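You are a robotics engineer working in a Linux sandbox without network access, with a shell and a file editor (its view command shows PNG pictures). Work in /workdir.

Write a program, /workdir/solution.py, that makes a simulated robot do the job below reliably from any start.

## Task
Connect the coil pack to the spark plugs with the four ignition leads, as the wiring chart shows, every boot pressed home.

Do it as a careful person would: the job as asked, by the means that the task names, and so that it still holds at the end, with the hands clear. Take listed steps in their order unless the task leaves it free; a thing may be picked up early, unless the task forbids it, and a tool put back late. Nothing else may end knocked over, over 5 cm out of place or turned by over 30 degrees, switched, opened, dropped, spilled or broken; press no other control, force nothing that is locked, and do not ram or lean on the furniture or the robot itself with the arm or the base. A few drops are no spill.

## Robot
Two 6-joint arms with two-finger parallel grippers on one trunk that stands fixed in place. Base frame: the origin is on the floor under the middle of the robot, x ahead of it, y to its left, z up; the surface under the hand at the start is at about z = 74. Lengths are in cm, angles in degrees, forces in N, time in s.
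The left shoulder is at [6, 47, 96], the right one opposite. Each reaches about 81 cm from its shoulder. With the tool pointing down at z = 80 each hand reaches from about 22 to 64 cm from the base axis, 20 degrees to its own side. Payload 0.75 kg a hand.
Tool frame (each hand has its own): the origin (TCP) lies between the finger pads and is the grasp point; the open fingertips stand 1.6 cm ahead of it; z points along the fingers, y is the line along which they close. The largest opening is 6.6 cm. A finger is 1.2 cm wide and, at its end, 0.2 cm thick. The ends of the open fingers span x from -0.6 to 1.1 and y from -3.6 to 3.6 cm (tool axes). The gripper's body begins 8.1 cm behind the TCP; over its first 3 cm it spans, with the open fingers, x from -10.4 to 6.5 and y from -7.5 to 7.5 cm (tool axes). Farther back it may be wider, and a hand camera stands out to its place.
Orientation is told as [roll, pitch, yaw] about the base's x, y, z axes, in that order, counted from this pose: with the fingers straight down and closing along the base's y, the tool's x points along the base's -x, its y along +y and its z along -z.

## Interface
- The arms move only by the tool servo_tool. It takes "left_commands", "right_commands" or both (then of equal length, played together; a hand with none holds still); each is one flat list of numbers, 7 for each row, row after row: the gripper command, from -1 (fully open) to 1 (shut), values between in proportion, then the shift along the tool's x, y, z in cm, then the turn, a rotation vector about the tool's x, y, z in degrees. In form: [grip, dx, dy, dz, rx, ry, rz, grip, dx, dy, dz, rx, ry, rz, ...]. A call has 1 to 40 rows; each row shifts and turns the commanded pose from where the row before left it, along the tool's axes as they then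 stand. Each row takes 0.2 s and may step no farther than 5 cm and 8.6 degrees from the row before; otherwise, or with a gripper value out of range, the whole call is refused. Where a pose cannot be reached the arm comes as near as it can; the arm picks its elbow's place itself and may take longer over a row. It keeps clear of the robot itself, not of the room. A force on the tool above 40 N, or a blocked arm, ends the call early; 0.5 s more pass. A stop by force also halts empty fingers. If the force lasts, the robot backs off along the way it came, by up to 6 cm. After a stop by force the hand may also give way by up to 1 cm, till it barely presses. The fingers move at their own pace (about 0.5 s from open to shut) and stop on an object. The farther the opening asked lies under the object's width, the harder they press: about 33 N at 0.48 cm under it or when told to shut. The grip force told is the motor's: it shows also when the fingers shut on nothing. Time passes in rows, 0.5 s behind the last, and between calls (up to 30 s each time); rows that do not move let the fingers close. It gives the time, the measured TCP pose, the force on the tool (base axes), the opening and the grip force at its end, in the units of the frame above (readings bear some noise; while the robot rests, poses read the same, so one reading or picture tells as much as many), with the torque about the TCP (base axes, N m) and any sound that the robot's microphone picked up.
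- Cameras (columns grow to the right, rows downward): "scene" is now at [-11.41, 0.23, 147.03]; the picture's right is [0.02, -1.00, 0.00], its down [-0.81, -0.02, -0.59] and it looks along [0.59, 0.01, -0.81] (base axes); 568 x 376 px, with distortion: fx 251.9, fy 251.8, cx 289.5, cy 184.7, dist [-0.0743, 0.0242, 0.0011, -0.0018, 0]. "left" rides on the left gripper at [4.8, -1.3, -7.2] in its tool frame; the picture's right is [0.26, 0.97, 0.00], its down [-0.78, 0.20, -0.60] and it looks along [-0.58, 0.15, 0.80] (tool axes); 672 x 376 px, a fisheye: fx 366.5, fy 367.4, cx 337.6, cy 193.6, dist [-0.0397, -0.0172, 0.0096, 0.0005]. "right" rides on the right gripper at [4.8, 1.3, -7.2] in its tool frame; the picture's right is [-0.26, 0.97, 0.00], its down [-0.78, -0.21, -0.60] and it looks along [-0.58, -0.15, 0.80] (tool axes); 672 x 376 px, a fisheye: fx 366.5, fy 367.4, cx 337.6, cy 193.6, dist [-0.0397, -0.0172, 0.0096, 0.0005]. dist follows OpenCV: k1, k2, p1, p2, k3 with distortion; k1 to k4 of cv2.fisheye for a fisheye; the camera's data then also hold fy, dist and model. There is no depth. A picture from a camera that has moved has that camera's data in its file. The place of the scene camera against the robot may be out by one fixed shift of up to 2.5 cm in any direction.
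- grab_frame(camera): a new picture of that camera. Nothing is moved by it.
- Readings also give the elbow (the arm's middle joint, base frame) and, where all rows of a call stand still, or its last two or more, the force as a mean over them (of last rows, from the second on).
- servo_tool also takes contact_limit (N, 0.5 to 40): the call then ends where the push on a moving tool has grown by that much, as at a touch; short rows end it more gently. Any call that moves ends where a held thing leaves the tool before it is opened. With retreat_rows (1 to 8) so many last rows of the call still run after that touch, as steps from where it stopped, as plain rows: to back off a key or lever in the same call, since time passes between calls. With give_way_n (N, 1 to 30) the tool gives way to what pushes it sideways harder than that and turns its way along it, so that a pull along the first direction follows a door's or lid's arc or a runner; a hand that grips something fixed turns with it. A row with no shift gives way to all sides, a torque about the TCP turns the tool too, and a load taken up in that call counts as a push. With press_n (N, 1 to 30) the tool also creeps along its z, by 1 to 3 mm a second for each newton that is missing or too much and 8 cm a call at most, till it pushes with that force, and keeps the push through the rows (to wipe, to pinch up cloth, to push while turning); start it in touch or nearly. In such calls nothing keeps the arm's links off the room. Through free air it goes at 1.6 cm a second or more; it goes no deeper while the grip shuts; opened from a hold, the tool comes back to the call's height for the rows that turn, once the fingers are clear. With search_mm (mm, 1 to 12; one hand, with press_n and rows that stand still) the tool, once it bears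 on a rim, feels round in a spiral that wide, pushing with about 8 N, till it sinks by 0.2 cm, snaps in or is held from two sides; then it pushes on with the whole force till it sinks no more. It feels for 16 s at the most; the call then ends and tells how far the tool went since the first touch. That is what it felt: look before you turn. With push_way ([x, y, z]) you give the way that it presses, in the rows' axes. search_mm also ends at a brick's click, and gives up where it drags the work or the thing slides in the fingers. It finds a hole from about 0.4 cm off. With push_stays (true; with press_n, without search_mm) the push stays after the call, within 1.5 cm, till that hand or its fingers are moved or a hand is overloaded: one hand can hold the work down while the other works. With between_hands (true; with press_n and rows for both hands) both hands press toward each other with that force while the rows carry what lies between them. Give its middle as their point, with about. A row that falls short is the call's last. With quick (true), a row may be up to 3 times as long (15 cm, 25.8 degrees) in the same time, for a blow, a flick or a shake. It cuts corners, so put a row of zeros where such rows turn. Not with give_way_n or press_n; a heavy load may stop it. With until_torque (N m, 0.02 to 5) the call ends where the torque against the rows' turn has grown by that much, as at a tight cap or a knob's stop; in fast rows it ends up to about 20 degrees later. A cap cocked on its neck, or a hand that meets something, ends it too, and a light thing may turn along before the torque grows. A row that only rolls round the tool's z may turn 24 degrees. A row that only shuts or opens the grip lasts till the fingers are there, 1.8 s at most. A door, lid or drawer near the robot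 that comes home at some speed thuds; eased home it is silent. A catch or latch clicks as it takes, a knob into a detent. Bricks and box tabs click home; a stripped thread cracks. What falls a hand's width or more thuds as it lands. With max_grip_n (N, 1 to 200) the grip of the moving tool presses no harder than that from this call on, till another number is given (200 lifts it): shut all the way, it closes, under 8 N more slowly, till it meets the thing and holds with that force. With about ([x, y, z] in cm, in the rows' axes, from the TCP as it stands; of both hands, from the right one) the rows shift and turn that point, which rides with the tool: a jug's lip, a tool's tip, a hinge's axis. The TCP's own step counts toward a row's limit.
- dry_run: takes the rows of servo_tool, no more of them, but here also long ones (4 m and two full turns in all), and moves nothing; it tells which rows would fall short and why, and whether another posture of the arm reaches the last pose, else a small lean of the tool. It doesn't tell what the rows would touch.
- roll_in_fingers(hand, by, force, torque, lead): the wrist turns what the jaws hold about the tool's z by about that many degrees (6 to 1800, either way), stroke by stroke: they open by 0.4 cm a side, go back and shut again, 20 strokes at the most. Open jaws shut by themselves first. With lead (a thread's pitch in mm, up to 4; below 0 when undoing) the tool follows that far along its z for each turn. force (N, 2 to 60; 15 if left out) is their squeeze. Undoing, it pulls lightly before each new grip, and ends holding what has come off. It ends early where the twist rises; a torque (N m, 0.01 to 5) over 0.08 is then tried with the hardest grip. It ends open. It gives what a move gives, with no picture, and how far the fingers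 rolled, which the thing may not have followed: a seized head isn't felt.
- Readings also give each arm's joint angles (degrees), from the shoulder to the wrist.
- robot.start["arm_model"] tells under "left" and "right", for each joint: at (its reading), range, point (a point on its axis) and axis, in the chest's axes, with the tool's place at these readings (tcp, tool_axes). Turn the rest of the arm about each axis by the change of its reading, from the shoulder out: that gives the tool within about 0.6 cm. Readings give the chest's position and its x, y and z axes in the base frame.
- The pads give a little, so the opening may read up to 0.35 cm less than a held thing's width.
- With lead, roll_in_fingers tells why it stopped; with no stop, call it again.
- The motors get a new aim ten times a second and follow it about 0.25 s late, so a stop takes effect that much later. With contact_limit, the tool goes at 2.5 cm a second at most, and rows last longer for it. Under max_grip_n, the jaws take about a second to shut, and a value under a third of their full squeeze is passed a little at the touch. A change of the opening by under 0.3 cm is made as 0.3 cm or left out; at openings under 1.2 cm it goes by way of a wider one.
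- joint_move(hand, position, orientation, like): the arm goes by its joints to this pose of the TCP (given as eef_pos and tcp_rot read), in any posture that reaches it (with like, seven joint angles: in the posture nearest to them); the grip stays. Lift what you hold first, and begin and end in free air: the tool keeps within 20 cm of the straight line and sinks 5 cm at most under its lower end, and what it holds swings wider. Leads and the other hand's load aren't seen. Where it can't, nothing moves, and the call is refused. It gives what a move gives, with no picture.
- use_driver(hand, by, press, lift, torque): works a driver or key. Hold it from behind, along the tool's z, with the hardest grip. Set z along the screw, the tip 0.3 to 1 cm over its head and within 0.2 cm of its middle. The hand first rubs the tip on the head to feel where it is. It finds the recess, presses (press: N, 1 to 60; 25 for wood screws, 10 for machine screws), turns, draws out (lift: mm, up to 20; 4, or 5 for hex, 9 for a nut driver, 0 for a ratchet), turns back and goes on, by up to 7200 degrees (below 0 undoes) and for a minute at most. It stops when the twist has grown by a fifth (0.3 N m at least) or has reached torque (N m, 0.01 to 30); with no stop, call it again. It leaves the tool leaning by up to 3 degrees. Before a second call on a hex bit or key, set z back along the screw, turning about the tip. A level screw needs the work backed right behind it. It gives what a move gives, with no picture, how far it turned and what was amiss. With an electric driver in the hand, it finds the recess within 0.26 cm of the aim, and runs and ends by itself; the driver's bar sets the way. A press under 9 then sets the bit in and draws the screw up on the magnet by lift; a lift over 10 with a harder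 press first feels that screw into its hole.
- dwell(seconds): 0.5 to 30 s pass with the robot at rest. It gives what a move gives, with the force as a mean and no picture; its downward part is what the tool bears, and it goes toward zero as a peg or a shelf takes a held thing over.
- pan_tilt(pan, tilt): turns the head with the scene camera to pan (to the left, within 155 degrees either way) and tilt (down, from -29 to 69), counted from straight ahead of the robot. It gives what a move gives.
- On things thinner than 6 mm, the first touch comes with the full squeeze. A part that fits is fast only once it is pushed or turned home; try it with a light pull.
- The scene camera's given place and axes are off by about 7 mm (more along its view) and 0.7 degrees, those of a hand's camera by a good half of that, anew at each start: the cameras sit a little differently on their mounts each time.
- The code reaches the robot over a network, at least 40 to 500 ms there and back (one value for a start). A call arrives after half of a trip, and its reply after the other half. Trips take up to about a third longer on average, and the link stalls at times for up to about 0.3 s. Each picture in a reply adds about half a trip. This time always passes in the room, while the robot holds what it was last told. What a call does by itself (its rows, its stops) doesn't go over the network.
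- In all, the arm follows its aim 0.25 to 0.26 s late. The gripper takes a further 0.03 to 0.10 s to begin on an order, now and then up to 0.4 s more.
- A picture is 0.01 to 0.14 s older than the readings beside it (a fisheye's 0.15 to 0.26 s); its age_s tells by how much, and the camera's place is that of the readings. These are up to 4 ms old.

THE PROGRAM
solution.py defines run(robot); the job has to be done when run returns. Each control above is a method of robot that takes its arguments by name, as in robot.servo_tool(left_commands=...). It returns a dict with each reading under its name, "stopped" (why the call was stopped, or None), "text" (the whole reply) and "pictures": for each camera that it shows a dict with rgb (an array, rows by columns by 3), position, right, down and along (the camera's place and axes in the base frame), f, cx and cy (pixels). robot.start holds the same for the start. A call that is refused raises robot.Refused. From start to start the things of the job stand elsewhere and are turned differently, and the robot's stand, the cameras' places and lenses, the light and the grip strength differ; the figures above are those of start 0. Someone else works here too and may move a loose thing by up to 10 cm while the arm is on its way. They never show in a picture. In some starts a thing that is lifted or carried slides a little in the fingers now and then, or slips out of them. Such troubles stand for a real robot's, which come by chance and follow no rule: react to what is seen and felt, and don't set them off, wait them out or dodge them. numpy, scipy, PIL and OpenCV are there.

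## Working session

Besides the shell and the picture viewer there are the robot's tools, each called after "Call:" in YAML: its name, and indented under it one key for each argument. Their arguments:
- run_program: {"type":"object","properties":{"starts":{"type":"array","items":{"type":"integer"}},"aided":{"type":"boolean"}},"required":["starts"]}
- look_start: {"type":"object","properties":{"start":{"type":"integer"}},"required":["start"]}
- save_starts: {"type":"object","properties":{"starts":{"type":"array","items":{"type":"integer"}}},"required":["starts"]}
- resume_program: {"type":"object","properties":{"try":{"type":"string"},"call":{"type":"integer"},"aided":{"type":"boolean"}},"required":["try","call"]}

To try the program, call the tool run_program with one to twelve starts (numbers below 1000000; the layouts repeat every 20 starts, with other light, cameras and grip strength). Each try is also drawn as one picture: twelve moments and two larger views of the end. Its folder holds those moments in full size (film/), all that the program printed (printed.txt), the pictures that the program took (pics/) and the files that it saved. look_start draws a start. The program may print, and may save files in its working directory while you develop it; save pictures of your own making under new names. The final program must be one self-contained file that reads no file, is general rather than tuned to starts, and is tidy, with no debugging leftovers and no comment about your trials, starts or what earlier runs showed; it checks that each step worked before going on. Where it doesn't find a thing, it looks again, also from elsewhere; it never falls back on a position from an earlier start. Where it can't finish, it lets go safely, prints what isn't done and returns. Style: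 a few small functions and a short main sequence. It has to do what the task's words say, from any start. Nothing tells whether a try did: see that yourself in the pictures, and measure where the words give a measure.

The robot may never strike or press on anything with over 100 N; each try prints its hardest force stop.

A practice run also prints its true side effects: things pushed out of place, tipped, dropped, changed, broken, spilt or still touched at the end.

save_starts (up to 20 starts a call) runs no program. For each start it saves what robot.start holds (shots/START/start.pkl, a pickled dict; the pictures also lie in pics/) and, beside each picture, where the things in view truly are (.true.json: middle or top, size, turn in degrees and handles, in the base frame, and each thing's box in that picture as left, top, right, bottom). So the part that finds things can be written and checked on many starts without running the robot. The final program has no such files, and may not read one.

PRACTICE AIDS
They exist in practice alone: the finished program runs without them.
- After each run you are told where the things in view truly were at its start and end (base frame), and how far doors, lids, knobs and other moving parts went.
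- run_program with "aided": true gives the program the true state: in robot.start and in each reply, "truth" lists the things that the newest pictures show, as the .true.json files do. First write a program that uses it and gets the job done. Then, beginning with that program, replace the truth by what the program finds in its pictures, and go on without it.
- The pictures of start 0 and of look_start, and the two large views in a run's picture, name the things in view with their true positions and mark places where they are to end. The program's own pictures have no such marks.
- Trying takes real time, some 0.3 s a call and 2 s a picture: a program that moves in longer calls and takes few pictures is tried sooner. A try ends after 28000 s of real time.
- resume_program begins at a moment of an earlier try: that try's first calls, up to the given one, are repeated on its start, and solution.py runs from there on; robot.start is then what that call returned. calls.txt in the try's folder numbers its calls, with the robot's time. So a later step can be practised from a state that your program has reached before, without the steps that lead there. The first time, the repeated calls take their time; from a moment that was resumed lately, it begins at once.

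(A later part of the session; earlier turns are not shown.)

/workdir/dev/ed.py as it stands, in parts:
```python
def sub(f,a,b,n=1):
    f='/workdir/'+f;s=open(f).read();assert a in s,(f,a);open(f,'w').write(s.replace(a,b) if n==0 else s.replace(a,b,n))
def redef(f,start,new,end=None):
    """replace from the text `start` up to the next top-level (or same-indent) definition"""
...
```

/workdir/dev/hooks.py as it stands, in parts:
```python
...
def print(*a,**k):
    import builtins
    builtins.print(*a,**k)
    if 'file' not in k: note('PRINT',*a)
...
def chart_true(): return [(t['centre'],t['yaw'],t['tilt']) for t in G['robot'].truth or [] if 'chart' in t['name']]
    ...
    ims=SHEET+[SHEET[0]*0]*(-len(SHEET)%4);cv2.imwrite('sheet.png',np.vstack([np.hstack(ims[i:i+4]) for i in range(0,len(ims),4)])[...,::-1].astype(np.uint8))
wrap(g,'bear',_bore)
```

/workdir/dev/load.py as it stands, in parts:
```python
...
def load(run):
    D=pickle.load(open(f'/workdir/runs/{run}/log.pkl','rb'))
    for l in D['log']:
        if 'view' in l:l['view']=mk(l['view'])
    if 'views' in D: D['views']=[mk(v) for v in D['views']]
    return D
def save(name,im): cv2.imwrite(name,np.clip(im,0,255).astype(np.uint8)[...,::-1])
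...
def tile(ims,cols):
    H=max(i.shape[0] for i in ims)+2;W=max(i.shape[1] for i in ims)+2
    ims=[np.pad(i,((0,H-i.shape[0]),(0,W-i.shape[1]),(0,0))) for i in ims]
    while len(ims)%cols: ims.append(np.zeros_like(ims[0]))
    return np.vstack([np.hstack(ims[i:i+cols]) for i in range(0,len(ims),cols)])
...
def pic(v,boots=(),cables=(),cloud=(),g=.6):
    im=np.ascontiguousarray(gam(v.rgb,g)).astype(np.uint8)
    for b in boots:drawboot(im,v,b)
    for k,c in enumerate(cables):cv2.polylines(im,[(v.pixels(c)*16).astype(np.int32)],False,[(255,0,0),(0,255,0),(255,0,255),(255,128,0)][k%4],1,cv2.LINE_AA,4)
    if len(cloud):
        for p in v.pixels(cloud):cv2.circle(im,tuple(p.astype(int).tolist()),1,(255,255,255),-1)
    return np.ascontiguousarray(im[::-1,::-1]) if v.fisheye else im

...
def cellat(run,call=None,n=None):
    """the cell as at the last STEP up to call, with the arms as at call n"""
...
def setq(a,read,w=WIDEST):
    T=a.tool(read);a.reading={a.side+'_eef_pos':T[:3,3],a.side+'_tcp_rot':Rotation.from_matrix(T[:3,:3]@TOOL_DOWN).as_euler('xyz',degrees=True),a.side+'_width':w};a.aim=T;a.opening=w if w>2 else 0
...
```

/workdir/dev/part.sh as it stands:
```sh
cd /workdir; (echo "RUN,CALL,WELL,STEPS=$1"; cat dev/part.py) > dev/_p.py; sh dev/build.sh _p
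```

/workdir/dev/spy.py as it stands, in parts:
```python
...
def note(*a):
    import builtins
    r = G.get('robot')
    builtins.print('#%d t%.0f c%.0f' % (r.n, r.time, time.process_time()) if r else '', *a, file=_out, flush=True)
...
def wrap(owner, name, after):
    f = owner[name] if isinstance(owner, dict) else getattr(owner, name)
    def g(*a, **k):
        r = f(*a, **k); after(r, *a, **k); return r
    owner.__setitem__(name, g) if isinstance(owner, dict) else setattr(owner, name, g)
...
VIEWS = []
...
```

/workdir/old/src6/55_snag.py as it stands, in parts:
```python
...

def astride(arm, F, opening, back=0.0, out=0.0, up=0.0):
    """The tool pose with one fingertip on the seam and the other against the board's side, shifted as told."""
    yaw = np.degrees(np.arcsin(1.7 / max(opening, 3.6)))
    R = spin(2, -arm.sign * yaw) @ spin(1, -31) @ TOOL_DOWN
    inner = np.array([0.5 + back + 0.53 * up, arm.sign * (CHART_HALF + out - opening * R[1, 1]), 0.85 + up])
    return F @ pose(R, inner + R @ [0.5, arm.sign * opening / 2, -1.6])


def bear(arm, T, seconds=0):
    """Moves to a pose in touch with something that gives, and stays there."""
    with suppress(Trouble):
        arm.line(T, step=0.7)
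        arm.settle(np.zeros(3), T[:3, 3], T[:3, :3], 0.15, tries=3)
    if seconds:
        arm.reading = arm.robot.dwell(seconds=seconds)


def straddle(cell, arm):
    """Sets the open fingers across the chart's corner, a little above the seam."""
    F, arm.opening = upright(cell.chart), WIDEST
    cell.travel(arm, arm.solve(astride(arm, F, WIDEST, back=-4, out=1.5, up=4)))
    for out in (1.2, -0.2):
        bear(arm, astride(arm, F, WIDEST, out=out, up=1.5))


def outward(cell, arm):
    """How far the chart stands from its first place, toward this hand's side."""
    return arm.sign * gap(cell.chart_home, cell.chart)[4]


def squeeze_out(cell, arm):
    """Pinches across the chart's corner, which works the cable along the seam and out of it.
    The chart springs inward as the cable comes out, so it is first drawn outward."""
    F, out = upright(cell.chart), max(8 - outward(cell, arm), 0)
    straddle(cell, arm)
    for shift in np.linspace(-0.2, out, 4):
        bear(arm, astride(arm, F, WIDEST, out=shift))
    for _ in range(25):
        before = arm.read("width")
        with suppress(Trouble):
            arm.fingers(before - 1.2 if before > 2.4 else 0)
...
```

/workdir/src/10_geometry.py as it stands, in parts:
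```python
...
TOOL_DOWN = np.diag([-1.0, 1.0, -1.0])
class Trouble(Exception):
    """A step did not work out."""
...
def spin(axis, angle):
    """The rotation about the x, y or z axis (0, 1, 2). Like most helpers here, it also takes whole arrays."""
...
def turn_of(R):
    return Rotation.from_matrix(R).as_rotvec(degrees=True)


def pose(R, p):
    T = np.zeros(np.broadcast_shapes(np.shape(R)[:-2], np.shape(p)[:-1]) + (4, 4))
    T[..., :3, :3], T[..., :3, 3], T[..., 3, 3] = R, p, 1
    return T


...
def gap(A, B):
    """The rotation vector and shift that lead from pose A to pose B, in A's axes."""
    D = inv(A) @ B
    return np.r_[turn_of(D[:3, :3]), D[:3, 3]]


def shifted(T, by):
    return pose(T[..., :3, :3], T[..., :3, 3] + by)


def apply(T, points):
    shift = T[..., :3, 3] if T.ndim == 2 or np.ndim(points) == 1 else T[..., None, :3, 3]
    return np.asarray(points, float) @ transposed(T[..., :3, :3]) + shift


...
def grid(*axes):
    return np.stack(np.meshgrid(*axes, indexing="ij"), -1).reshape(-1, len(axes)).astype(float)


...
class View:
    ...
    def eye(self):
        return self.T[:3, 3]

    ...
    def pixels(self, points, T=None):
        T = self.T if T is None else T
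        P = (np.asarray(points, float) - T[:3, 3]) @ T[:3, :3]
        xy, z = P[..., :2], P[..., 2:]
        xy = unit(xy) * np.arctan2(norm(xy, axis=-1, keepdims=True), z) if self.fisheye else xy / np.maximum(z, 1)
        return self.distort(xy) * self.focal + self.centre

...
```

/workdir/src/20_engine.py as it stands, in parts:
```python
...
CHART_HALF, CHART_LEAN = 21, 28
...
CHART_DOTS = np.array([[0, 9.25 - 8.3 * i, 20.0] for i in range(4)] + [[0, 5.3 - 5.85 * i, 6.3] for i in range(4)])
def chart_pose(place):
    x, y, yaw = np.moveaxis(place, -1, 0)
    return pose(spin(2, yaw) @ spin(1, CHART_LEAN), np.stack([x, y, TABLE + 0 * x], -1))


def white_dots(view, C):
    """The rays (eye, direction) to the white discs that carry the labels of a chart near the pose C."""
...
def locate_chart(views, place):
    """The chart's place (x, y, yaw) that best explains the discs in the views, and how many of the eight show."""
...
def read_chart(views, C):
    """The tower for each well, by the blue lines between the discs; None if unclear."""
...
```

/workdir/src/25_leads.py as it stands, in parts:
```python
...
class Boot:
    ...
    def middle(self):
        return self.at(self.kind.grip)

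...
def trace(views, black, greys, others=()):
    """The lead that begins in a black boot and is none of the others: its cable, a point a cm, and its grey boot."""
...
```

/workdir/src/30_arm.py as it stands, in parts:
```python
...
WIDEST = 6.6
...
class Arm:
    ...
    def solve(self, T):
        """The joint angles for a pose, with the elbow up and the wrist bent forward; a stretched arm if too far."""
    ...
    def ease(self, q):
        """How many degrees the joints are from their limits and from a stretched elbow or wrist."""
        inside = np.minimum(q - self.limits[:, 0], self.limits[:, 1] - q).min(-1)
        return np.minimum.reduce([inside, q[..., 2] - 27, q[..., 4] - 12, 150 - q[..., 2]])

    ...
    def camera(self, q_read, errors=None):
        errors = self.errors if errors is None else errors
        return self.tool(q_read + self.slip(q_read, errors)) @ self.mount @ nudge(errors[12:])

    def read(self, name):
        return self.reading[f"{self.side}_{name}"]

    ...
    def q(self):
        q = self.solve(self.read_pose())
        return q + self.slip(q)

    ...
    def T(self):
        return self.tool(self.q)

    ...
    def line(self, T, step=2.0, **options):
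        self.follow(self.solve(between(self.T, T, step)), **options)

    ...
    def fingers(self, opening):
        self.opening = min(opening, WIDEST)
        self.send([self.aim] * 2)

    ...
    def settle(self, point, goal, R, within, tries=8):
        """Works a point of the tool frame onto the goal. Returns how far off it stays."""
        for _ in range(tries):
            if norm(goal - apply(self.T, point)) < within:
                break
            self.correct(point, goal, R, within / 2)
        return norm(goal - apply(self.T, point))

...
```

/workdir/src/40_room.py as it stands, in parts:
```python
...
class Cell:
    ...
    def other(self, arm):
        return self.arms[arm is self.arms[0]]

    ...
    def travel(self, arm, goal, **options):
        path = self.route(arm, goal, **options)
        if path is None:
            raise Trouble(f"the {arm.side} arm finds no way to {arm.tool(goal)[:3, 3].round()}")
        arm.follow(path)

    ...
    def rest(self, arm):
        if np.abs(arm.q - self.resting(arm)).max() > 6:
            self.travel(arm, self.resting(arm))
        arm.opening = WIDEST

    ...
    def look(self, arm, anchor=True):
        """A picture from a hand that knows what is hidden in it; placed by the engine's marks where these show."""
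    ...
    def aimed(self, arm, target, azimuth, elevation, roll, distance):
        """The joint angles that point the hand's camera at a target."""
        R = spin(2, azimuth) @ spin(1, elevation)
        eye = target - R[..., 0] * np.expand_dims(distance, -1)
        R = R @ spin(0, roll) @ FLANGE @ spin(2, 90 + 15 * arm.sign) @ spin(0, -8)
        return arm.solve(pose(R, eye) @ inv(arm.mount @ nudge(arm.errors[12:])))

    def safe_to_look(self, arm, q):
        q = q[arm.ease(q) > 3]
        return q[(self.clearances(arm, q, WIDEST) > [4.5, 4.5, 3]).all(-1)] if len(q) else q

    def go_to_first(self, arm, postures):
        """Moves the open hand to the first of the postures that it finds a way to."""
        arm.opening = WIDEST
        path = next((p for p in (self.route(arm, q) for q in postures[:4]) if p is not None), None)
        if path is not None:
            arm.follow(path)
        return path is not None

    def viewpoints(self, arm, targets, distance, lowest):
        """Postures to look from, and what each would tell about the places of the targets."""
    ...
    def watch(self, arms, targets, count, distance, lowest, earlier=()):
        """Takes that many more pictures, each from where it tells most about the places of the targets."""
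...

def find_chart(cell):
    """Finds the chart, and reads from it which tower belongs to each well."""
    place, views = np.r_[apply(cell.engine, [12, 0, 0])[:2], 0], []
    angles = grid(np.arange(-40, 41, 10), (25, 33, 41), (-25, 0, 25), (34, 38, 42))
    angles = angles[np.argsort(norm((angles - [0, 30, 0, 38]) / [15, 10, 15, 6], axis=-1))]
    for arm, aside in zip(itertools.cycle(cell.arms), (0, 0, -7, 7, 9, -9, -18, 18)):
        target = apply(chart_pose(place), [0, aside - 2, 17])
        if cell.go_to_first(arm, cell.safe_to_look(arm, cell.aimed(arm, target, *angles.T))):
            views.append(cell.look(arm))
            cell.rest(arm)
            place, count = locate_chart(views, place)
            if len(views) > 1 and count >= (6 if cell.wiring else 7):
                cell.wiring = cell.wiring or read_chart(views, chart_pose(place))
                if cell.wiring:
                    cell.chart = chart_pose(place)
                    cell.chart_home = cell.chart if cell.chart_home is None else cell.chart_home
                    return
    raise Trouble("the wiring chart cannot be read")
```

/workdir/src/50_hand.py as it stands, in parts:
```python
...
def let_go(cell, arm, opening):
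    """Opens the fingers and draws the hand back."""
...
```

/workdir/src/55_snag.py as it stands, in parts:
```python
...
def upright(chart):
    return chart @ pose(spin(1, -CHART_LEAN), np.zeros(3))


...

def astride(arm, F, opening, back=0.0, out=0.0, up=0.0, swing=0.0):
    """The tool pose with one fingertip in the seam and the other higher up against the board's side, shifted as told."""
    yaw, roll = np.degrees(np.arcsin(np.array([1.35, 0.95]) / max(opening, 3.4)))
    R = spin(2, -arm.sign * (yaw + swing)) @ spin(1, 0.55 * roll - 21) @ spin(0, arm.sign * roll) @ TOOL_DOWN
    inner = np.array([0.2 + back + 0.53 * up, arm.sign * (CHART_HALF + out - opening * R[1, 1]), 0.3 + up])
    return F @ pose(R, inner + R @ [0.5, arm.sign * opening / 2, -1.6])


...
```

View /workdir/tmp/a.png

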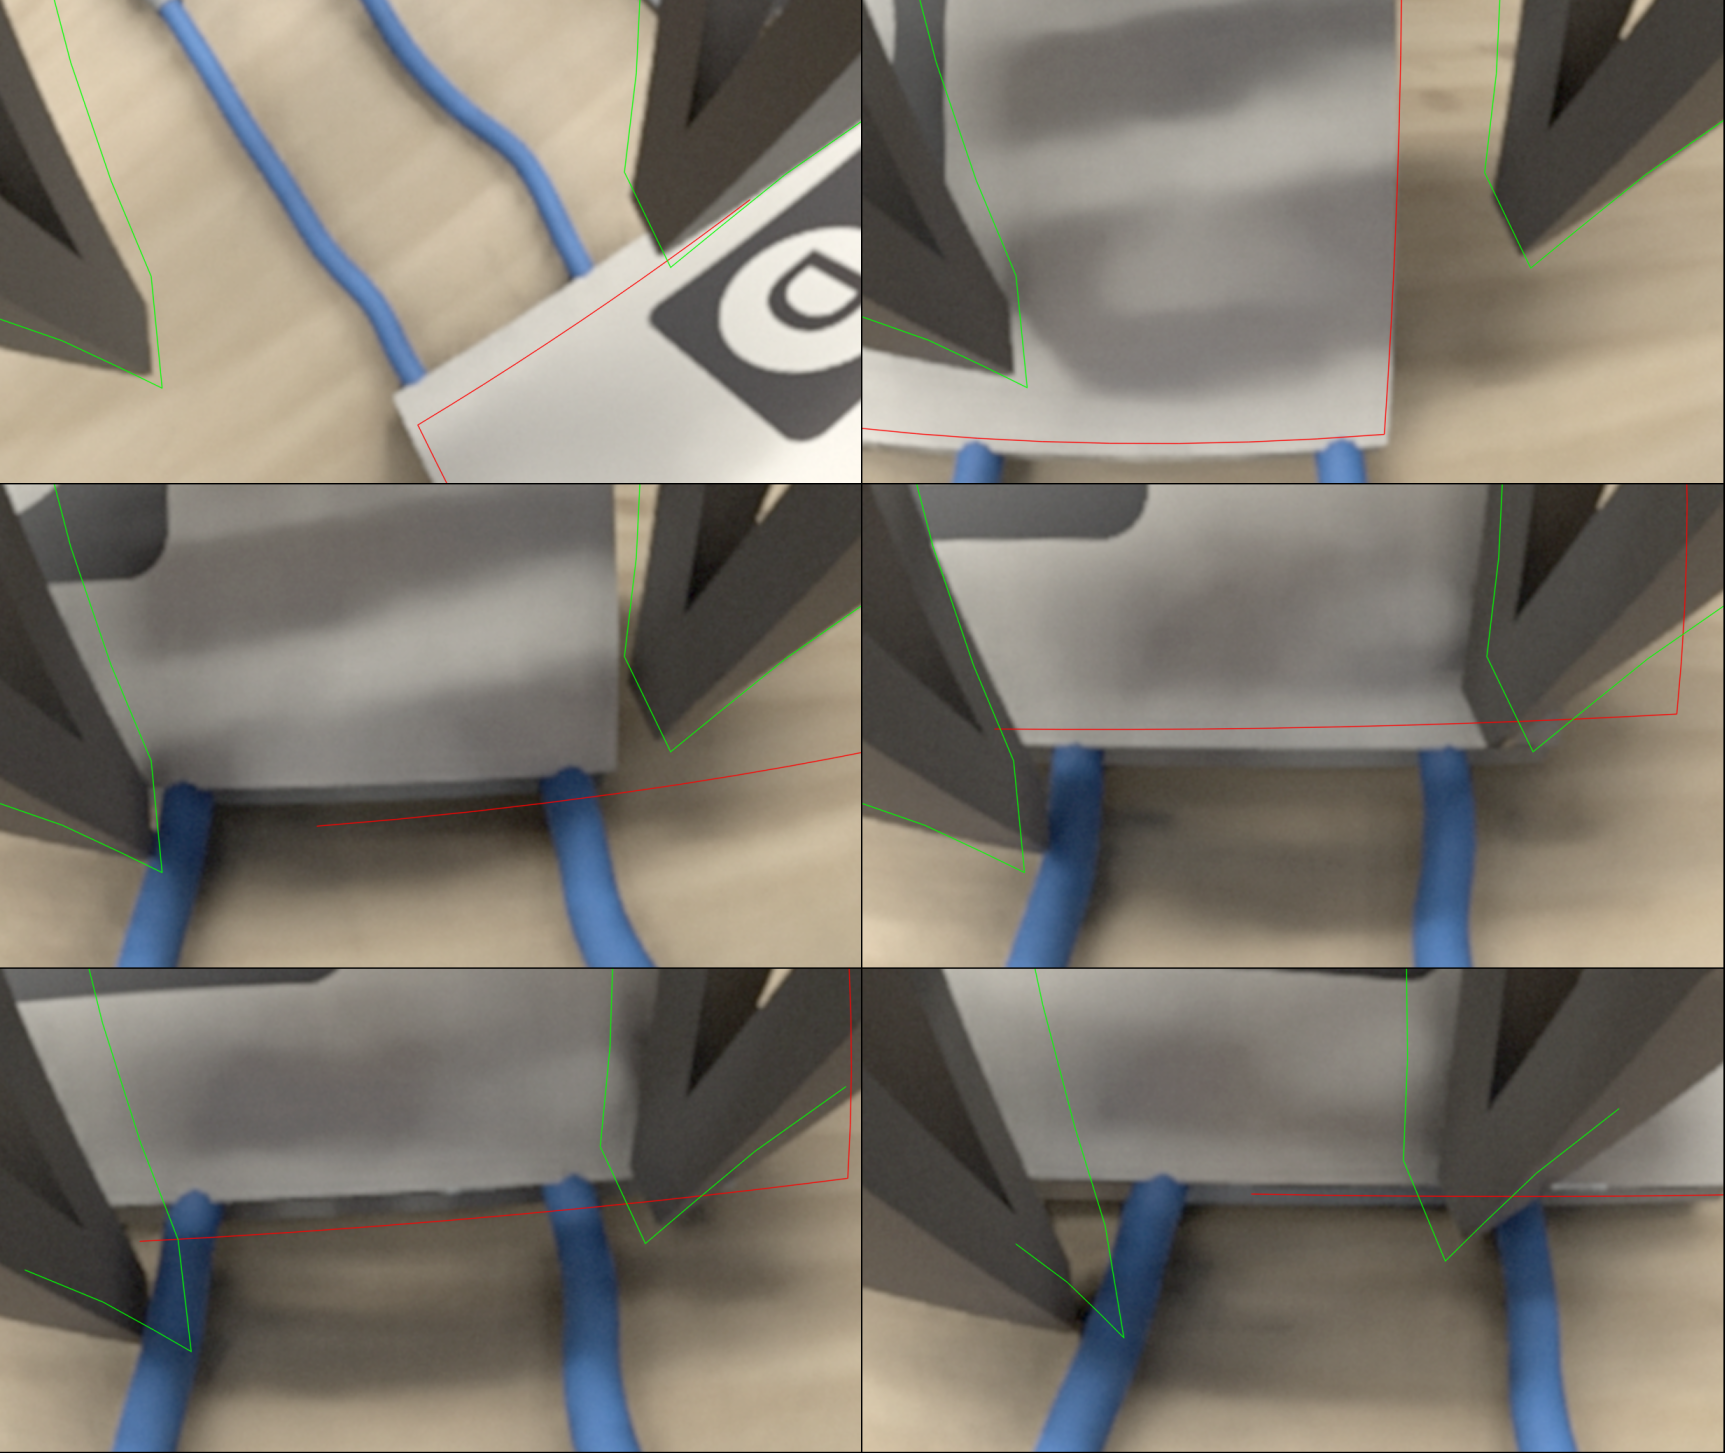

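```bash
cd /workdir; sed -i 's/^off=max.*/off=max(range(40,50),key=lambda o:sum(int(b.split()[0][1:])+o in nums for b in B[:3]));print(off)/' tmp/ov.py; python tmp/ov.py 062_start4 "[0,1,2,3,4,7]"; cp tmp/a.png tmp/b.png;  python tmp/ov.py 051_start4 "[1,2,5,8,16,24,29,31,33,36]"
```

```text
43
0 6.61 [  1.37 -15.56   2.78  -0.15 -15.84   2.34   2.31 -22.03   3.74]
1 6.61 [  1.23 -14.18   2.97  -0.28 -14.46   2.52   2.16 -20.66   3.87]
2 6.54 [  0.3  -14.33   0.75  -1.21 -14.59   0.28   1.13 -20.75   1.64]
3 6.61 [  0.45 -14.35   0.72  -1.02 -14.75   0.25   1.87 -20.75   1.62]
4 6.61 [  0.21 -14.3    0.7   -1.28 -14.65   0.22   1.47 -20.72   1.58]
7 6.61 [ -0.12 -11.8    0.16  -1.64 -12.    -0.29   0.44 -18.31   1.13]
42
1 6.61 [  0.45 -14.26   1.55  -1.01 -14.61   0.99   1.97 -20.69   1.58]
2 6.61 [  0.06 -14.2    0.49  -1.39 -14.55  -0.08   1.58 -20.64   0.5 ]
5 6.61 [  0.02 -14.16   0.49  -1.46 -14.37  -0.09   0.94 -20.71   0.5 ]
8 5.4 [  0.46 -15.35   0.39  -1.01 -15.57  -0.18   1.26 -20.69   0.41]
16 4.64 [  0.25 -16.11   0.47  -1.22 -16.37  -0.11   1.06 -20.67   0.45]
24 3.95 [  0.18 -16.75   0.48  -1.27 -17.08  -0.1    1.08 -20.59   0.44]
29 3.27 [  0.47 -17.58   0.46  -0.95 -18.05  -0.12   1.5  -20.69   0.44]
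31 3.23 [  0.51 -17.59   0.46  -0.91 -18.06  -0.11   1.52 -20.66   0.45]
33 2.81 [  0.59 -18.62   0.49  -0.83 -19.08  -0.1    1.45 -21.29   0.49]
36 2.39 [  0.57 -19.01   0.57  -0.84 -19.51  -0.     1.37 -21.26   0.58]
```

View /workdir/tmp/a.png

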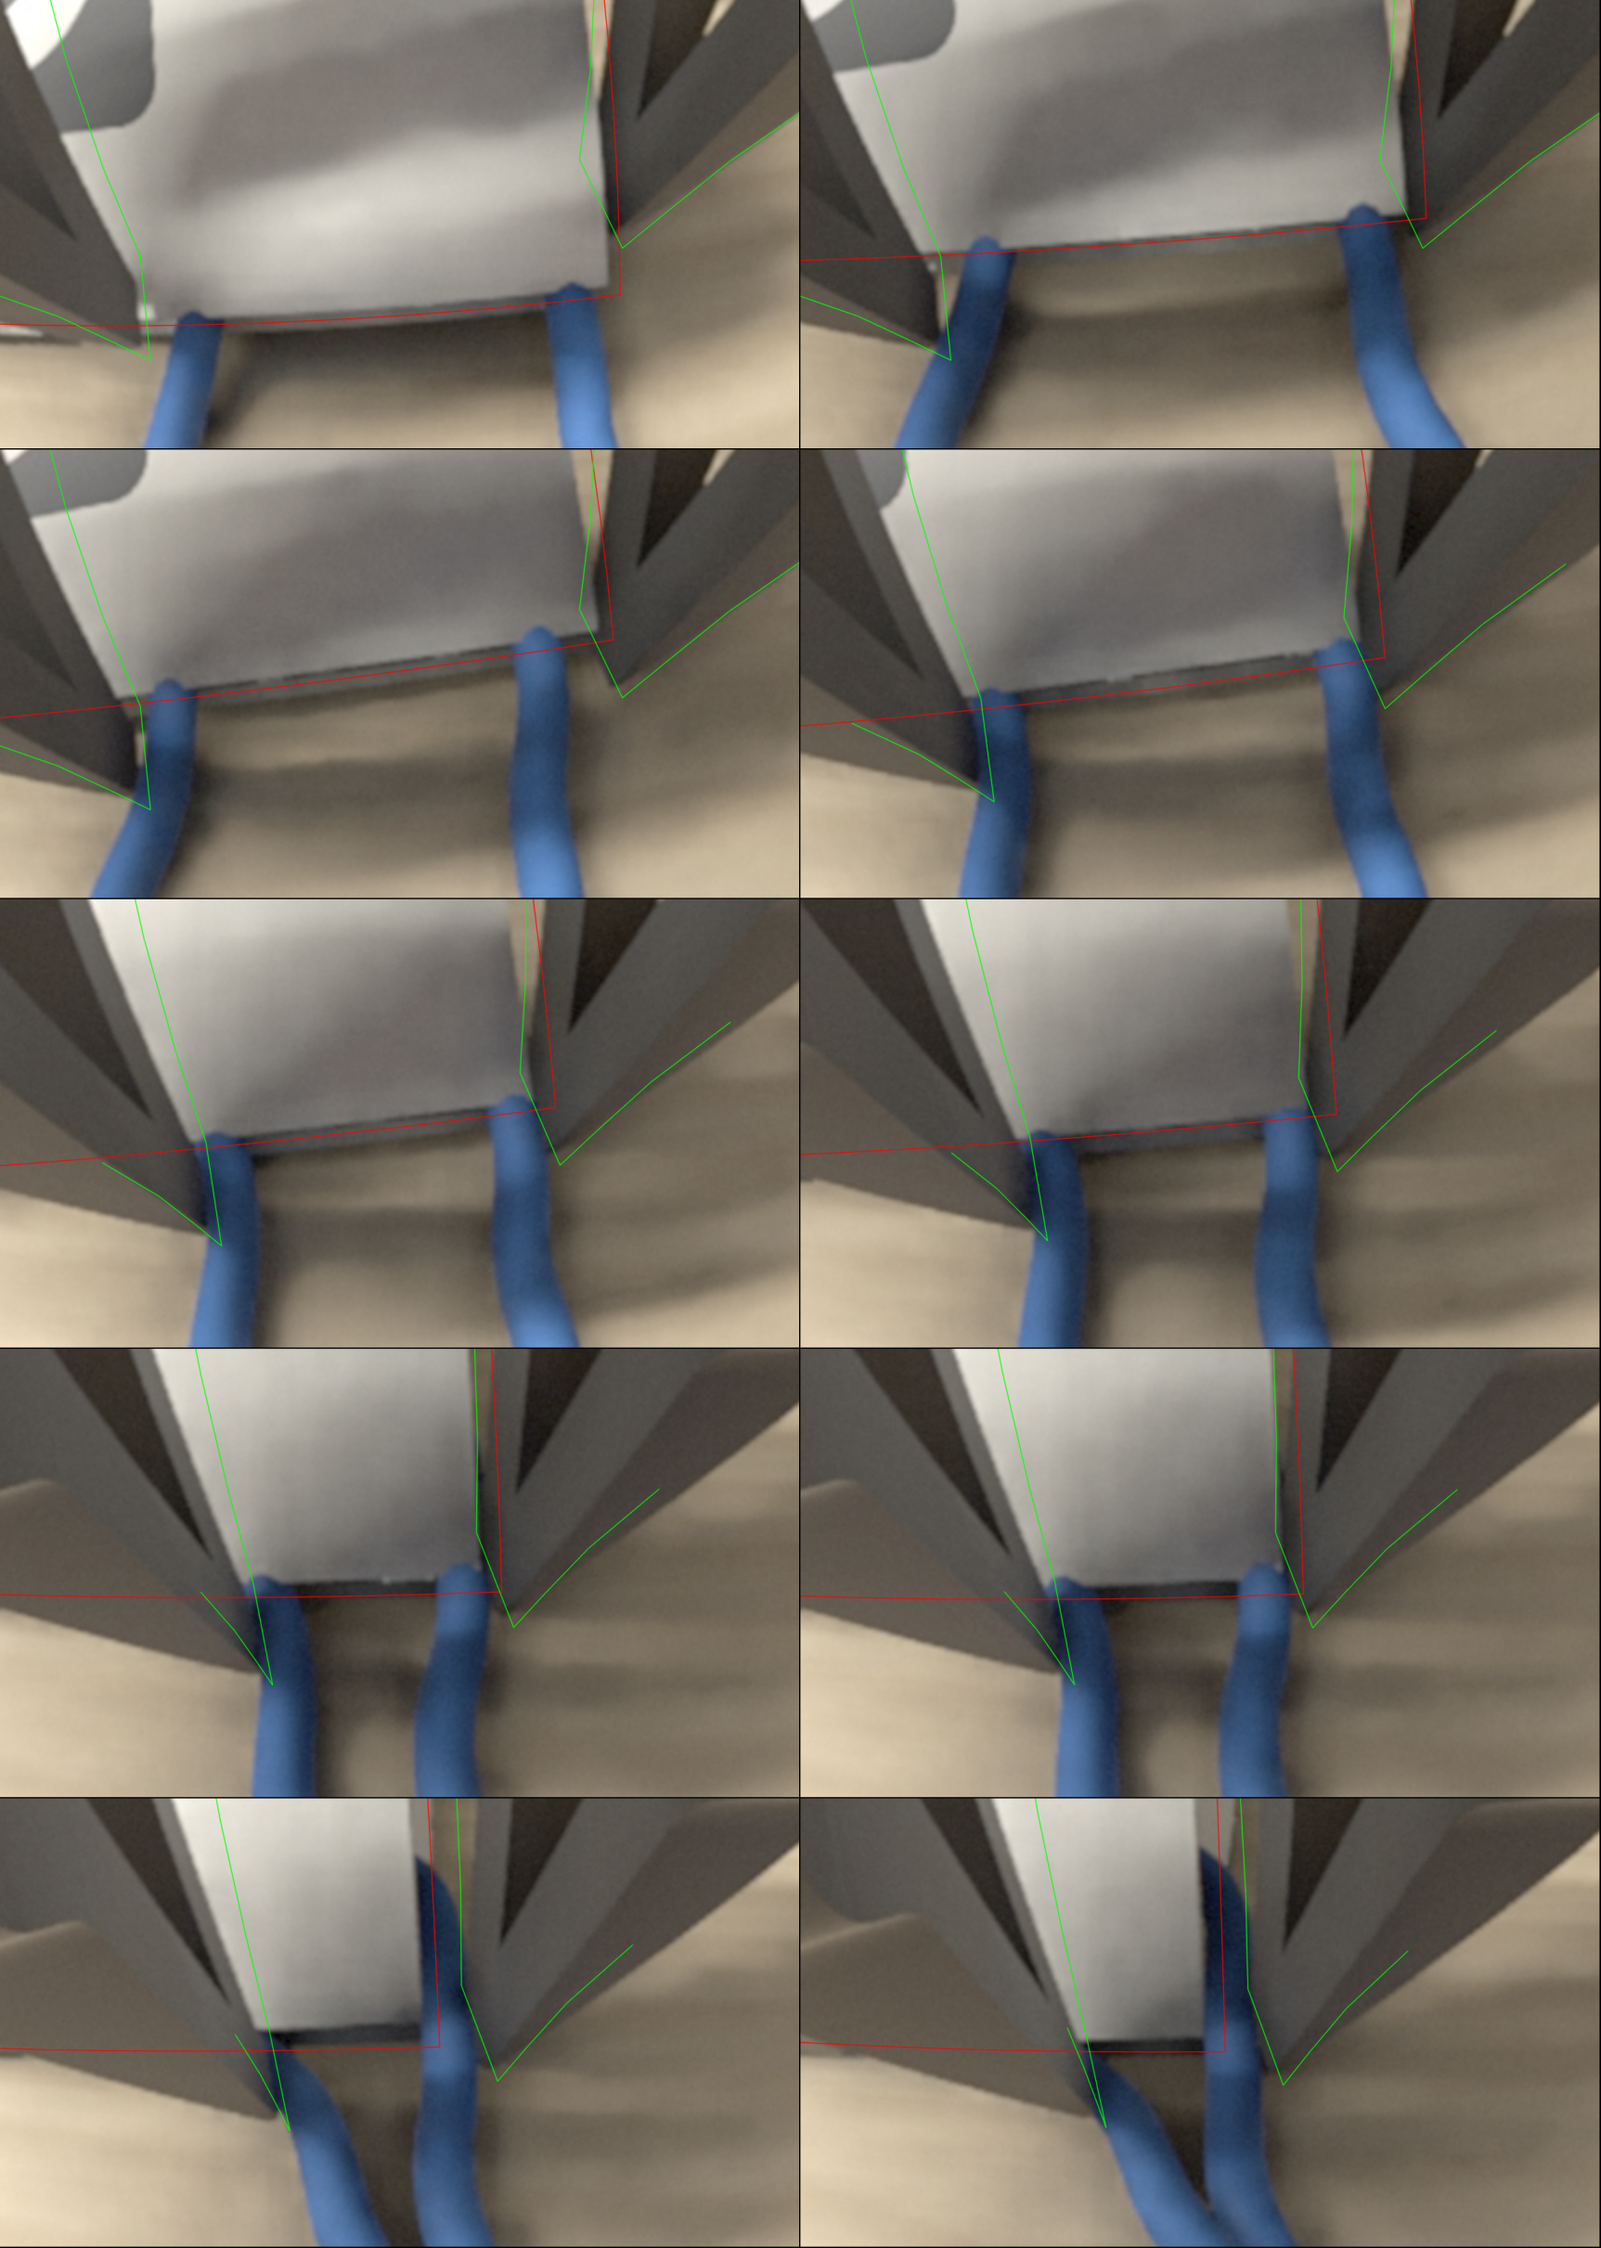

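```bash
cd /workdir; sed -n 160,189p src/20_engine.py; cat dev/ed.py
```

```text
def white_dots(view, C):
    """The rays (eye, direction) to the white discs that carry the labels of a chart near the pose C."""
    pale = cv2.GaussianBlur(view.rgb.min(-1), (0, 0), 0.8)
    contours, _ = cv2.findContours((pale > 0.68 * np.percentile(pale, 95)).astype(np.uint8), cv2.RETR_LIST,
                                   cv2.CHAIN_APPROX_NONE)
    rays = []
    for contour in (c for c in contours if len(c) > 40):
        rim = view.on_plane(contour[:, 0], C[:3, 3], C[:3, 0])
        radii = norm(rim - rim.mean(0), axis=-1)
        if 1.7 < radii.mean() < 3.1 and radii.std() < 0.08 * radii.mean():
            rays.append([view.eye, view.rays(cv2.fitEllipse(contour)[0])])
    return np.reshape(rays, (-1, 2, 3))


def locate_chart(views, place):
    """The chart's place (x, y, yaw) that best explains the discs in the views, and how many of the eight show."""
    rays = np.vstack([white_dots(view, chart_pose(place)) for view in views])
    if len(rays) < 4:
        return place, 0

    def misses(x):
        dots = apply(chart_pose(x), CHART_DOTS)[..., None, :, :]
        return norm(np.cross(dots - rays[:, :1], rays[:, 1:]), axis=-1)

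    tries = np.r_[place[:2], 0] + grid(np.arange(-5, 9), np.arange(-20, 21), np.arange(-16, 17, 4))
    best = tries[np.minimum(misses(tries).min(-1), 1.5).sum(-1).argmin()]
    place = least_squares(lambda x: misses(x).min(-1), best, loss="cauchy", f_scale=0.3).x
    return place, (misses(place).min(0) < 0.6).sum()


def sub(f,a,b,n=1):
    f='/workdir/'+f;s=open(f).read();assert a in s,(f,a);open(f,'w').write(s.replace(a,b) if n==0 else s.replace(a,b,n))
def redef(f,start,new,end=None):
    """replace from the text `start` up to the next top-level (or same-indent) definition"""
    import re
    f='/workdir/'+f;s=open(f).read();i=s.index(start);ind=len(start)-len(start.lstrip(' '))
    if end: j=s.index(end,i+1)
    else:
        m=re.compile(r'\n\n+(?= {0,%d}\S)'%ind).search(s,i);j=m.start()+1 if m else len(s)
    open(f,'w').write(s[:i]+new+s[j:])
```

```bash
cd /workdir; cat > tmp/e.py <<'E'
exec(open('dev/ed.py').read())
redef('src/40_room.py','def find_chart','''def face_chart(cell, arm, place, aside):
    """Points the hand's camera at the chart, that far beside its middle. Tells whether it got there."""
    angles = grid(np.arange(-40, 41, 10), (25, 33, 41), (-25, 0, 25), (34, 38, 42))
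    angles = angles[np.argsort(norm((angles - [0, 30, 0, 38]) / [15, 10, 15, 6], axis=-1))]
    target = apply(chart_pose(place), [0, aside - 2, 17])
    return cell.go_to_first(arm, cell.safe_to_look(arm, cell.aimed(arm, target, *angles.T)))


def find_chart(cell):
    """Finds the chart, and reads from it which tower belongs to each well."""
    place, views = np.r_[apply(cell.engine, [12, 0, 0])[:2], 0], []
    for arm, aside in zip(itertools.cycle(cell.arms), (0, 0, -7, 7, 9, -9, -18, 18)):
        if face_chart(cell, arm, place, aside):
            views.append(cell.look(arm))
            cell.rest(arm)
            place, count = locate_chart(views, place)
            if len(views) > 1 and count >= (6 if cell.wiring else 7):
                cell.wiring = cell.wiring or read_chart(views, chart_pose(place))
                if cell.wiring:
                    cell.chart = chart_pose(place)
                    cell.chart_home = cell.chart if cell.chart_home is None else cell.chart_home
                    return
    raise Trouble("the wiring chart cannot be read")
''')
s=open('src/55_snag.py').read()
open('src/55_snag.py','w').write(s[:s.index('def astride')]+'''def astride(arm, F, opening, back=0.0, out=0.0, up=0.0):
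    """The tool pose with one fingertip in the seam and the other higher up against the board's side, shifted as told."""
    yaw, roll = np.degrees(np.arcsin(np.array([1.35, 0.9]) / max(opening, 3.4)))
    R = spin(2, -arm.sign * yaw) @ spin(1, 0.55 * roll - 22) @ spin(0, arm.sign * roll) @ TOOL_DOWN
    inner = np.array([0.2 + back + 0.53 * up, arm.sign * (CHART_HALF + out - opening * R[1, 1]), 0.3 + up])
    return F @ pose(R, inner + R @ [0.15, arm.sign * opening / 2, -1.55])


def bear(arm, T):
    """Moves to a pose in touch with something that gives."""
    with suppress(Trouble):
        arm.line(T, step=0.7)
        arm.settle(np.zeros(3), T[:3, 3], T[:3, :3], 0.15, tries=3)


def place_of(chart):
    return np.r_[chart[:2, 3], turn_of(upright(chart)[:3, :3])[2]]


def track_chart(cell, arm):
    """The chart's upright pose, as the hand that faces it sees it now."""
    place, count = locate_chart([cell.look(arm)], place_of(cell.chart))
    if count < 5:
        raise Trouble("the chart is lost from sight")
    cell.chart = chart_pose(place)
    return upright(cell.chart)


def straddle(cell, arm):
    """Sets the open fingers across the chart's corner and nudges it inward, while the other hand watches the chart."""
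    face_chart(cell, cell.other(arm), place_of(cell.chart), -3 * arm.sign)
    F, arm.opening = track_chart(cell, cell.other(arm)), WIDEST
    cell.travel(arm, arm.solve(astride(arm, F, WIDEST, back=-4, out=1.5, up=5)))
    for out in (1.2, -2):
        bear(arm, astride(arm, F, WIDEST, out=out, up=2))


def leave_chart(cell, arm):
    let_go(cell, arm, arm.read("width") + 1.5)
    cell.rest(arm)
    find_chart(cell)


def outward(cell, arm):
    """How far the chart stands from its first place, toward this hand's side."""
    return arm.sign * gap(cell.chart_home, cell.chart)[4]


def squeeze(cell, arm):
    """Seats the fingers anew, shuts them further and lets them work for a while. Returns how wide they stay.
    The chart springs inward as the cable comes out, so it is drawn outward meanwhile."""
    F, width = track_chart(cell, cell.other(arm)), arm.read("width")
    corner = np.array([0, arm.sign * CHART_HALF, 0])
    with suppress(Trouble):
        arm.fingers(width + 0.5)
        bear(arm, astride(arm, F, width, back=0.3, out=-0.2))
        arm.fingers(width - 1 if width > 2.2 else 0)
    pull = apply(upright(cell.chart_home), corner + [-1, arm.sign * 8, 0]) - apply(F, corner)
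    bear(arm, shifted(astride(arm, F, arm.read("width")), pull * min(1, 2.5 / norm(pull))))
    arm.reading = arm.robot.dwell(seconds=8)
    return arm.read("width")


def squeeze_out(cell, arm):
    """Pinches across the chart's corner, which makes the cable creep along the seam and out of it."""
    widths = []
    straddle(cell, arm)
    while len(widths) < 7 or 0.8 < widths[-1] < widths[-7] - 0.1:
        widths.append(squeeze(cell, arm))
    leave_chart(cell, arm)


def put_back(cell, arm):
    """Pushes the chart inward by its corner, to where it stood at first."""
    straddle(cell, arm)
    bear(arm, astride(arm, upright(cell.chart_home), WIDEST, up=2))
    leave_chart(cell, arm)
''')
E
python tmp/e.py; cat > tmp/t2.py <<'E'
exec(open('/workdir/dev/load.py').read())
for run in ('062_start4','056_start4','048_start13'):
  D=load(run)
  for v in D['views']:
    t=[(t['centre'],t['yaw']) for t in v.truth or [] if 'chart' in t['name']]
    if not t: continue
    c,yaw=t[0];o=np.array(c[:2])-9.9*spin(2,yaw+90)[:2,0]
    p,n=locate_chart([v],np.r_[o+[1,2],0])
    if n>=4: print(run,v.index,v.side,v.eye.round(),n,p-np.r_[o,yaw+90])
E
python tmp/t2.py
```

```text
062_start4 6 right [ 46. -36.  87.] 4 [-0.15  0.27  0.98]
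062_start4 14 right [ 42. -12. 109.] 4 [0.42 0.47 0.27]
062_start4 15 right [ 37. -17. 109.] 7 [0.36 0.42 0.15]
056_start4 7 right [ 55. -26.  93.] 4 [0.   0.26 1.15]
056_start4 9 right [ 48. -37.  87.] 4 [-0.11  0.22  0.87]
056_start4 14 right [ 42. -12. 109.] 4 [ 0.77  0.34 -0.08]
056_start4 15 right [ 39. -16. 109.] 7 [ 0.57  0.4  -0.17]
056_start4 29 left [ 36.  -0. 106.] 4 [ 0.27  0.51 -0.4 ]
056_start4 30 right [ 41. -24. 109.] 8 [ 0.39  0.46 -0.83]
056_start4 45 right [ 42. -12. 109.] 5 [ 0.45  0.52 -0.21]
056_start4 46 right [ 40. -18. 109.] 7 [ 0.39  0.54 -0.4 ]
048_start13 13 left [ 34.   3. 105.] 7 [ 0.5  -0.1  -0.99]
048_start13 14 right [ 32.  -0. 106.] 8 [ 0.49 -0.16 -1.16]
048_start13 24 left [ 34.   3. 104.] 7 [ 0.39  0.1  -1.56]
048_start13 25 right [ 32.   0. 106.] 8 [ 0.43  0.02 -1.45]
048_start13 34 right [ 50. -17.  95.] 4 [ 0.33 -0.05 -0.3 ]
```

```bash
cd /workdir; cat > tmp/t2.py <<'E'
exec(open('/workdir/dev/load.py').read())
ims=[]
for run,ks in (('062_start4',[13,14]),('056_start4',[13,29,44,45])):
  D=load(run)
  for k in ks:
    v=D['views'][k];im=pic(v,g=.8)[::-1,::-1].copy()
    R=white_dots(v,chart_pose(np.array([62,-22,0.])))
    for e,r in R: cv2.circle(im,tuple(v.pixels(e+30*r).astype(int).tolist()),5,(0,255,0),-1)
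    print(v.side,v.eye,len(R));ims.append(im[::-1,::-1])
save('/workdir/tmp/a.png',tile(ims,2))
E
python tmp/t2.py
```

```text
left [ 35.46  -0.14 106.1 ] 1
right [ 41.64 -12.16 109.06] 4
left [ 35.58  -0.26 106.04] 3
left [ 35.51  -0.21 106.08] 4
left [ 35.45  -0.21 105.95] 3
right [ 41.6  -12.14 109.04] 5
```

View /workdir/tmp/a.png

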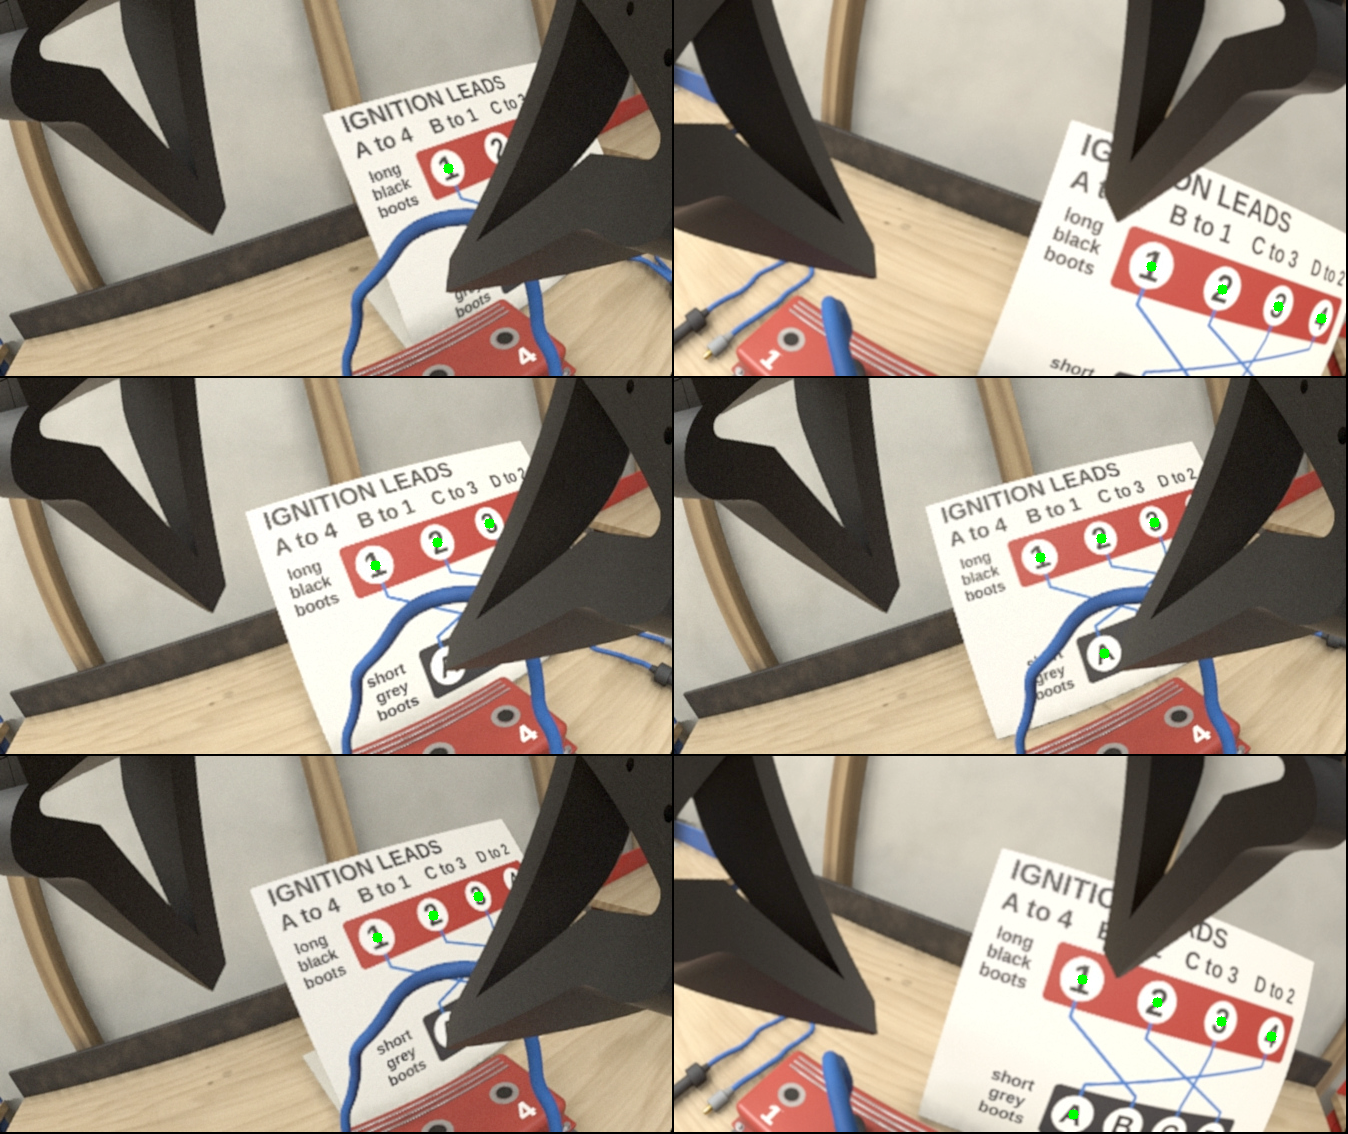

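```bash
cd /workdir; cp old/src7/40_room.py src/40_room.py; cat > tmp/e.py <<'E'
exec(open('dev/ed.py').read())
f='src/40_room.py'
sub(f,'''            if len(views) > 1 and count >= (6 if cell.wiring else 7):
                cell.wiring = cell.wiring or read_chart(views, chart_pose(place))
                if cell.wiring:
                    cell.chart = chart_pose(place)
                    cell.chart_home = cell.chart if cell.chart_home is None else cell.chart_home
                    return
''','''            cell.wiring = len(views) > 1 and count >= 7 and read_chart(views, chart_pose(place))
            if cell.wiring:
                cell.chart = cell.chart_home = chart_pose(place)
                return
''')
f='src/55_snag.py'
redef(f,'def place_of','','def track_chart')
redef(f,'def track_chart','''def track_chart(cell, arm):
    """The chart's upright pose, as this hand sees it now, from where it is or else from a better place."""
    views, place = [cell.look(arm)], np.r_[cell.chart[:2, 3], turn_of(upright(cell.chart)[:3, :3])[2]]
    for _ in range(4):
        found, count = locate_chart(views, place)
        if count >= 6:
            cell.chart = chart_pose(found)
            return upright(cell.chart)
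        views = cell.watch([arm], apply(cell.chart, CHART_DOTS), 1, 36, 20, views)
    raise Trouble("the chart is lost from sight")
''')
redef(f,'def straddle','''def straddle(cell, arm):
    """Sets the open fingers across the chart's corner, a little above the seam, and nudges it inward."""
    F, arm.opening = upright(cell.chart), WIDEST
    cell.travel(arm, arm.solve(astride(arm, F, WIDEST, back=-4, out=1.5, up=5)))
    for out in (1.2, -2):
        bear(arm, astride(arm, F, WIDEST, out=out, up=2))
''')
sub(f,'''    find_chart(cell)
''','''    track_chart(cell, cell.other(arm))
    cell.rest(cell.other(arm))
''')
E
python tmp/e.py; cat >> dev/hooks.py <<'E'
E
python - <<'E'
s=open('/workdir/dev/hooks.py').read()
s=s.replace("wrap(g,'bear',_bore)","wrap(g,'bear',_bore)\nwrap(g,'track_chart',lambda r,cell,arm:note(' track',len(VIEWS),r[:2,3],turn_of(r[:3,:3])[2].round(1),chart_true()))")
open('/workdir/dev/hooks.py','w').write(s)
E
cat > tmp/t1.py <<'E'
exec(open('/workdir/dev/load.py').read())
for run,call,k in (('035_start4',205,1),('035_start13',58,0)):
  cell,D=cellat(run,call)
  arm=cell.arms[k];o=cell.other(arm)
  T=astride(arm,upright(cell.chart),6.6,out=-2,up=2);setq(arm,arm.solve(T));print(arm.ease(arm.q))
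  t=apply(cell.chart,CHART_DOTS);q,news=cell.viewpoints(o,t,36,20)
  gain=np.linalg.slogdet(.05*np.eye(3)+news)[1].mean(-1)
  for i in np.argsort(-gain)[:3]: print(len(q),gain[i],o.camera(q[i])[:3,3],np.trace(news[i],axis1=1,axis2=2))
E
python tmp/t1.py; sh dev/part.sh "'035_start4',205,'3',1"
```

```text
8.567775518580703
61 -3.904177687059007 [ 57.62  15.44 101.25] [2.1  1.46 1.03 0.75 1.53 1.22 0.98 0.79]
61 -3.953822933936829 [ 52.77  11.45 104.85] [1.84 1.41 1.05 0.79 1.39 1.17 0.98 0.81]
61 -4.047020642929425 [ 56.26  16.93 101.05] [1.86 1.32 0.95 0.7  1.42 1.14 0.92 0.75]
9.39589935215961
164 -3.3650924026770044 [38.58 -6.9  98.34] [1.13 1.44 1.71 1.82 1.32 1.56 1.77 1.91]
164 -3.6559192600805317 [ 49.69 -24.74 100.08] [0.82 1.14 1.66 2.47 0.89 1.12 1.42 1.82]
164 -3.804913658979382 [ 37.88  -7.51 105.91] [0.99 1.22 1.43 1.51 1.02 1.16 1.28 1.36]
```

Call:
resume_program:
  try: "035_start4"
  call: 205
  aided: true

```text
start 4: the program ran to its end; ended at 651 s after 96 calls; force stops 0; side effects: none; picture: runs/063_start4/film.png
truly, at the start (base frame, cm): blue ignition lead middle [57.9, 30.0, 74.6]; long black boot middle [44.9, 33.8, 75.3], turned -96.0 degrees; short grey boot middle [46.3, 28.8, 74.8], turned -96.0 degrees; blue ignition lead middle [59.2, 18.0, 74.6]; long black boot middle [45.9, 20.8, 75.3], turned -92.0 degrees; short grey boot middle [47.6, 16.0, 74.8], turned -92.0 degrees; blue ignition lead middle [57.4, -31.1, 74.8]; long black boot middle [44.3, -27.9, 75.3], turned -94.0 degrees; short grey boot middle [45.8, -32.8, 74.8], turned -93.0 degrees; blue ignition lead middle [45.3, -45.7, 74.6]; long black boot middle [32.3, -42.1, 75.3], turned -95.0 degrees; short grey boot middle [33.7, -47.0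, 74.8], turned -95.0 degrees
truly, at the end (base frame, cm): blue ignition lead middle [46.9, -6.6, 92.4]; long black boot middle [53.0, -1.5, 80.2], turned -120.0 degrees; short grey boot middle [40.5, -10.4, 80.8], turned -118.0 degrees; blue ignition lead middle [59.2, 18.0, 74.6]; long black boot middle [45.9, 20.8, 75.3], turned -92.0 degrees; short grey boot middle [47.6, 16.0, 74.8], turned -92.0 degrees; blue ignition lead middle [58.8, -36.1, 75.1]; long black boot middle [45.2, -33.7, 75.3], turned -101.0 degrees; short grey boot middle [48.0, -36.6, 74.9], turned -99.0 degrees; blue ignition lead middle [45.3, -45.7, 74.6]; long black boot middle [32.3, -42.1, 75.3], turned -95.0 degrees; short grey boot middle [33.7, -47.0, 74.8], turned -95.0 degrees
Setback: the left arm was stopped (stopped in row 1 (right hand): the held thing left the tool; the commanded pose is now the measured one)
```

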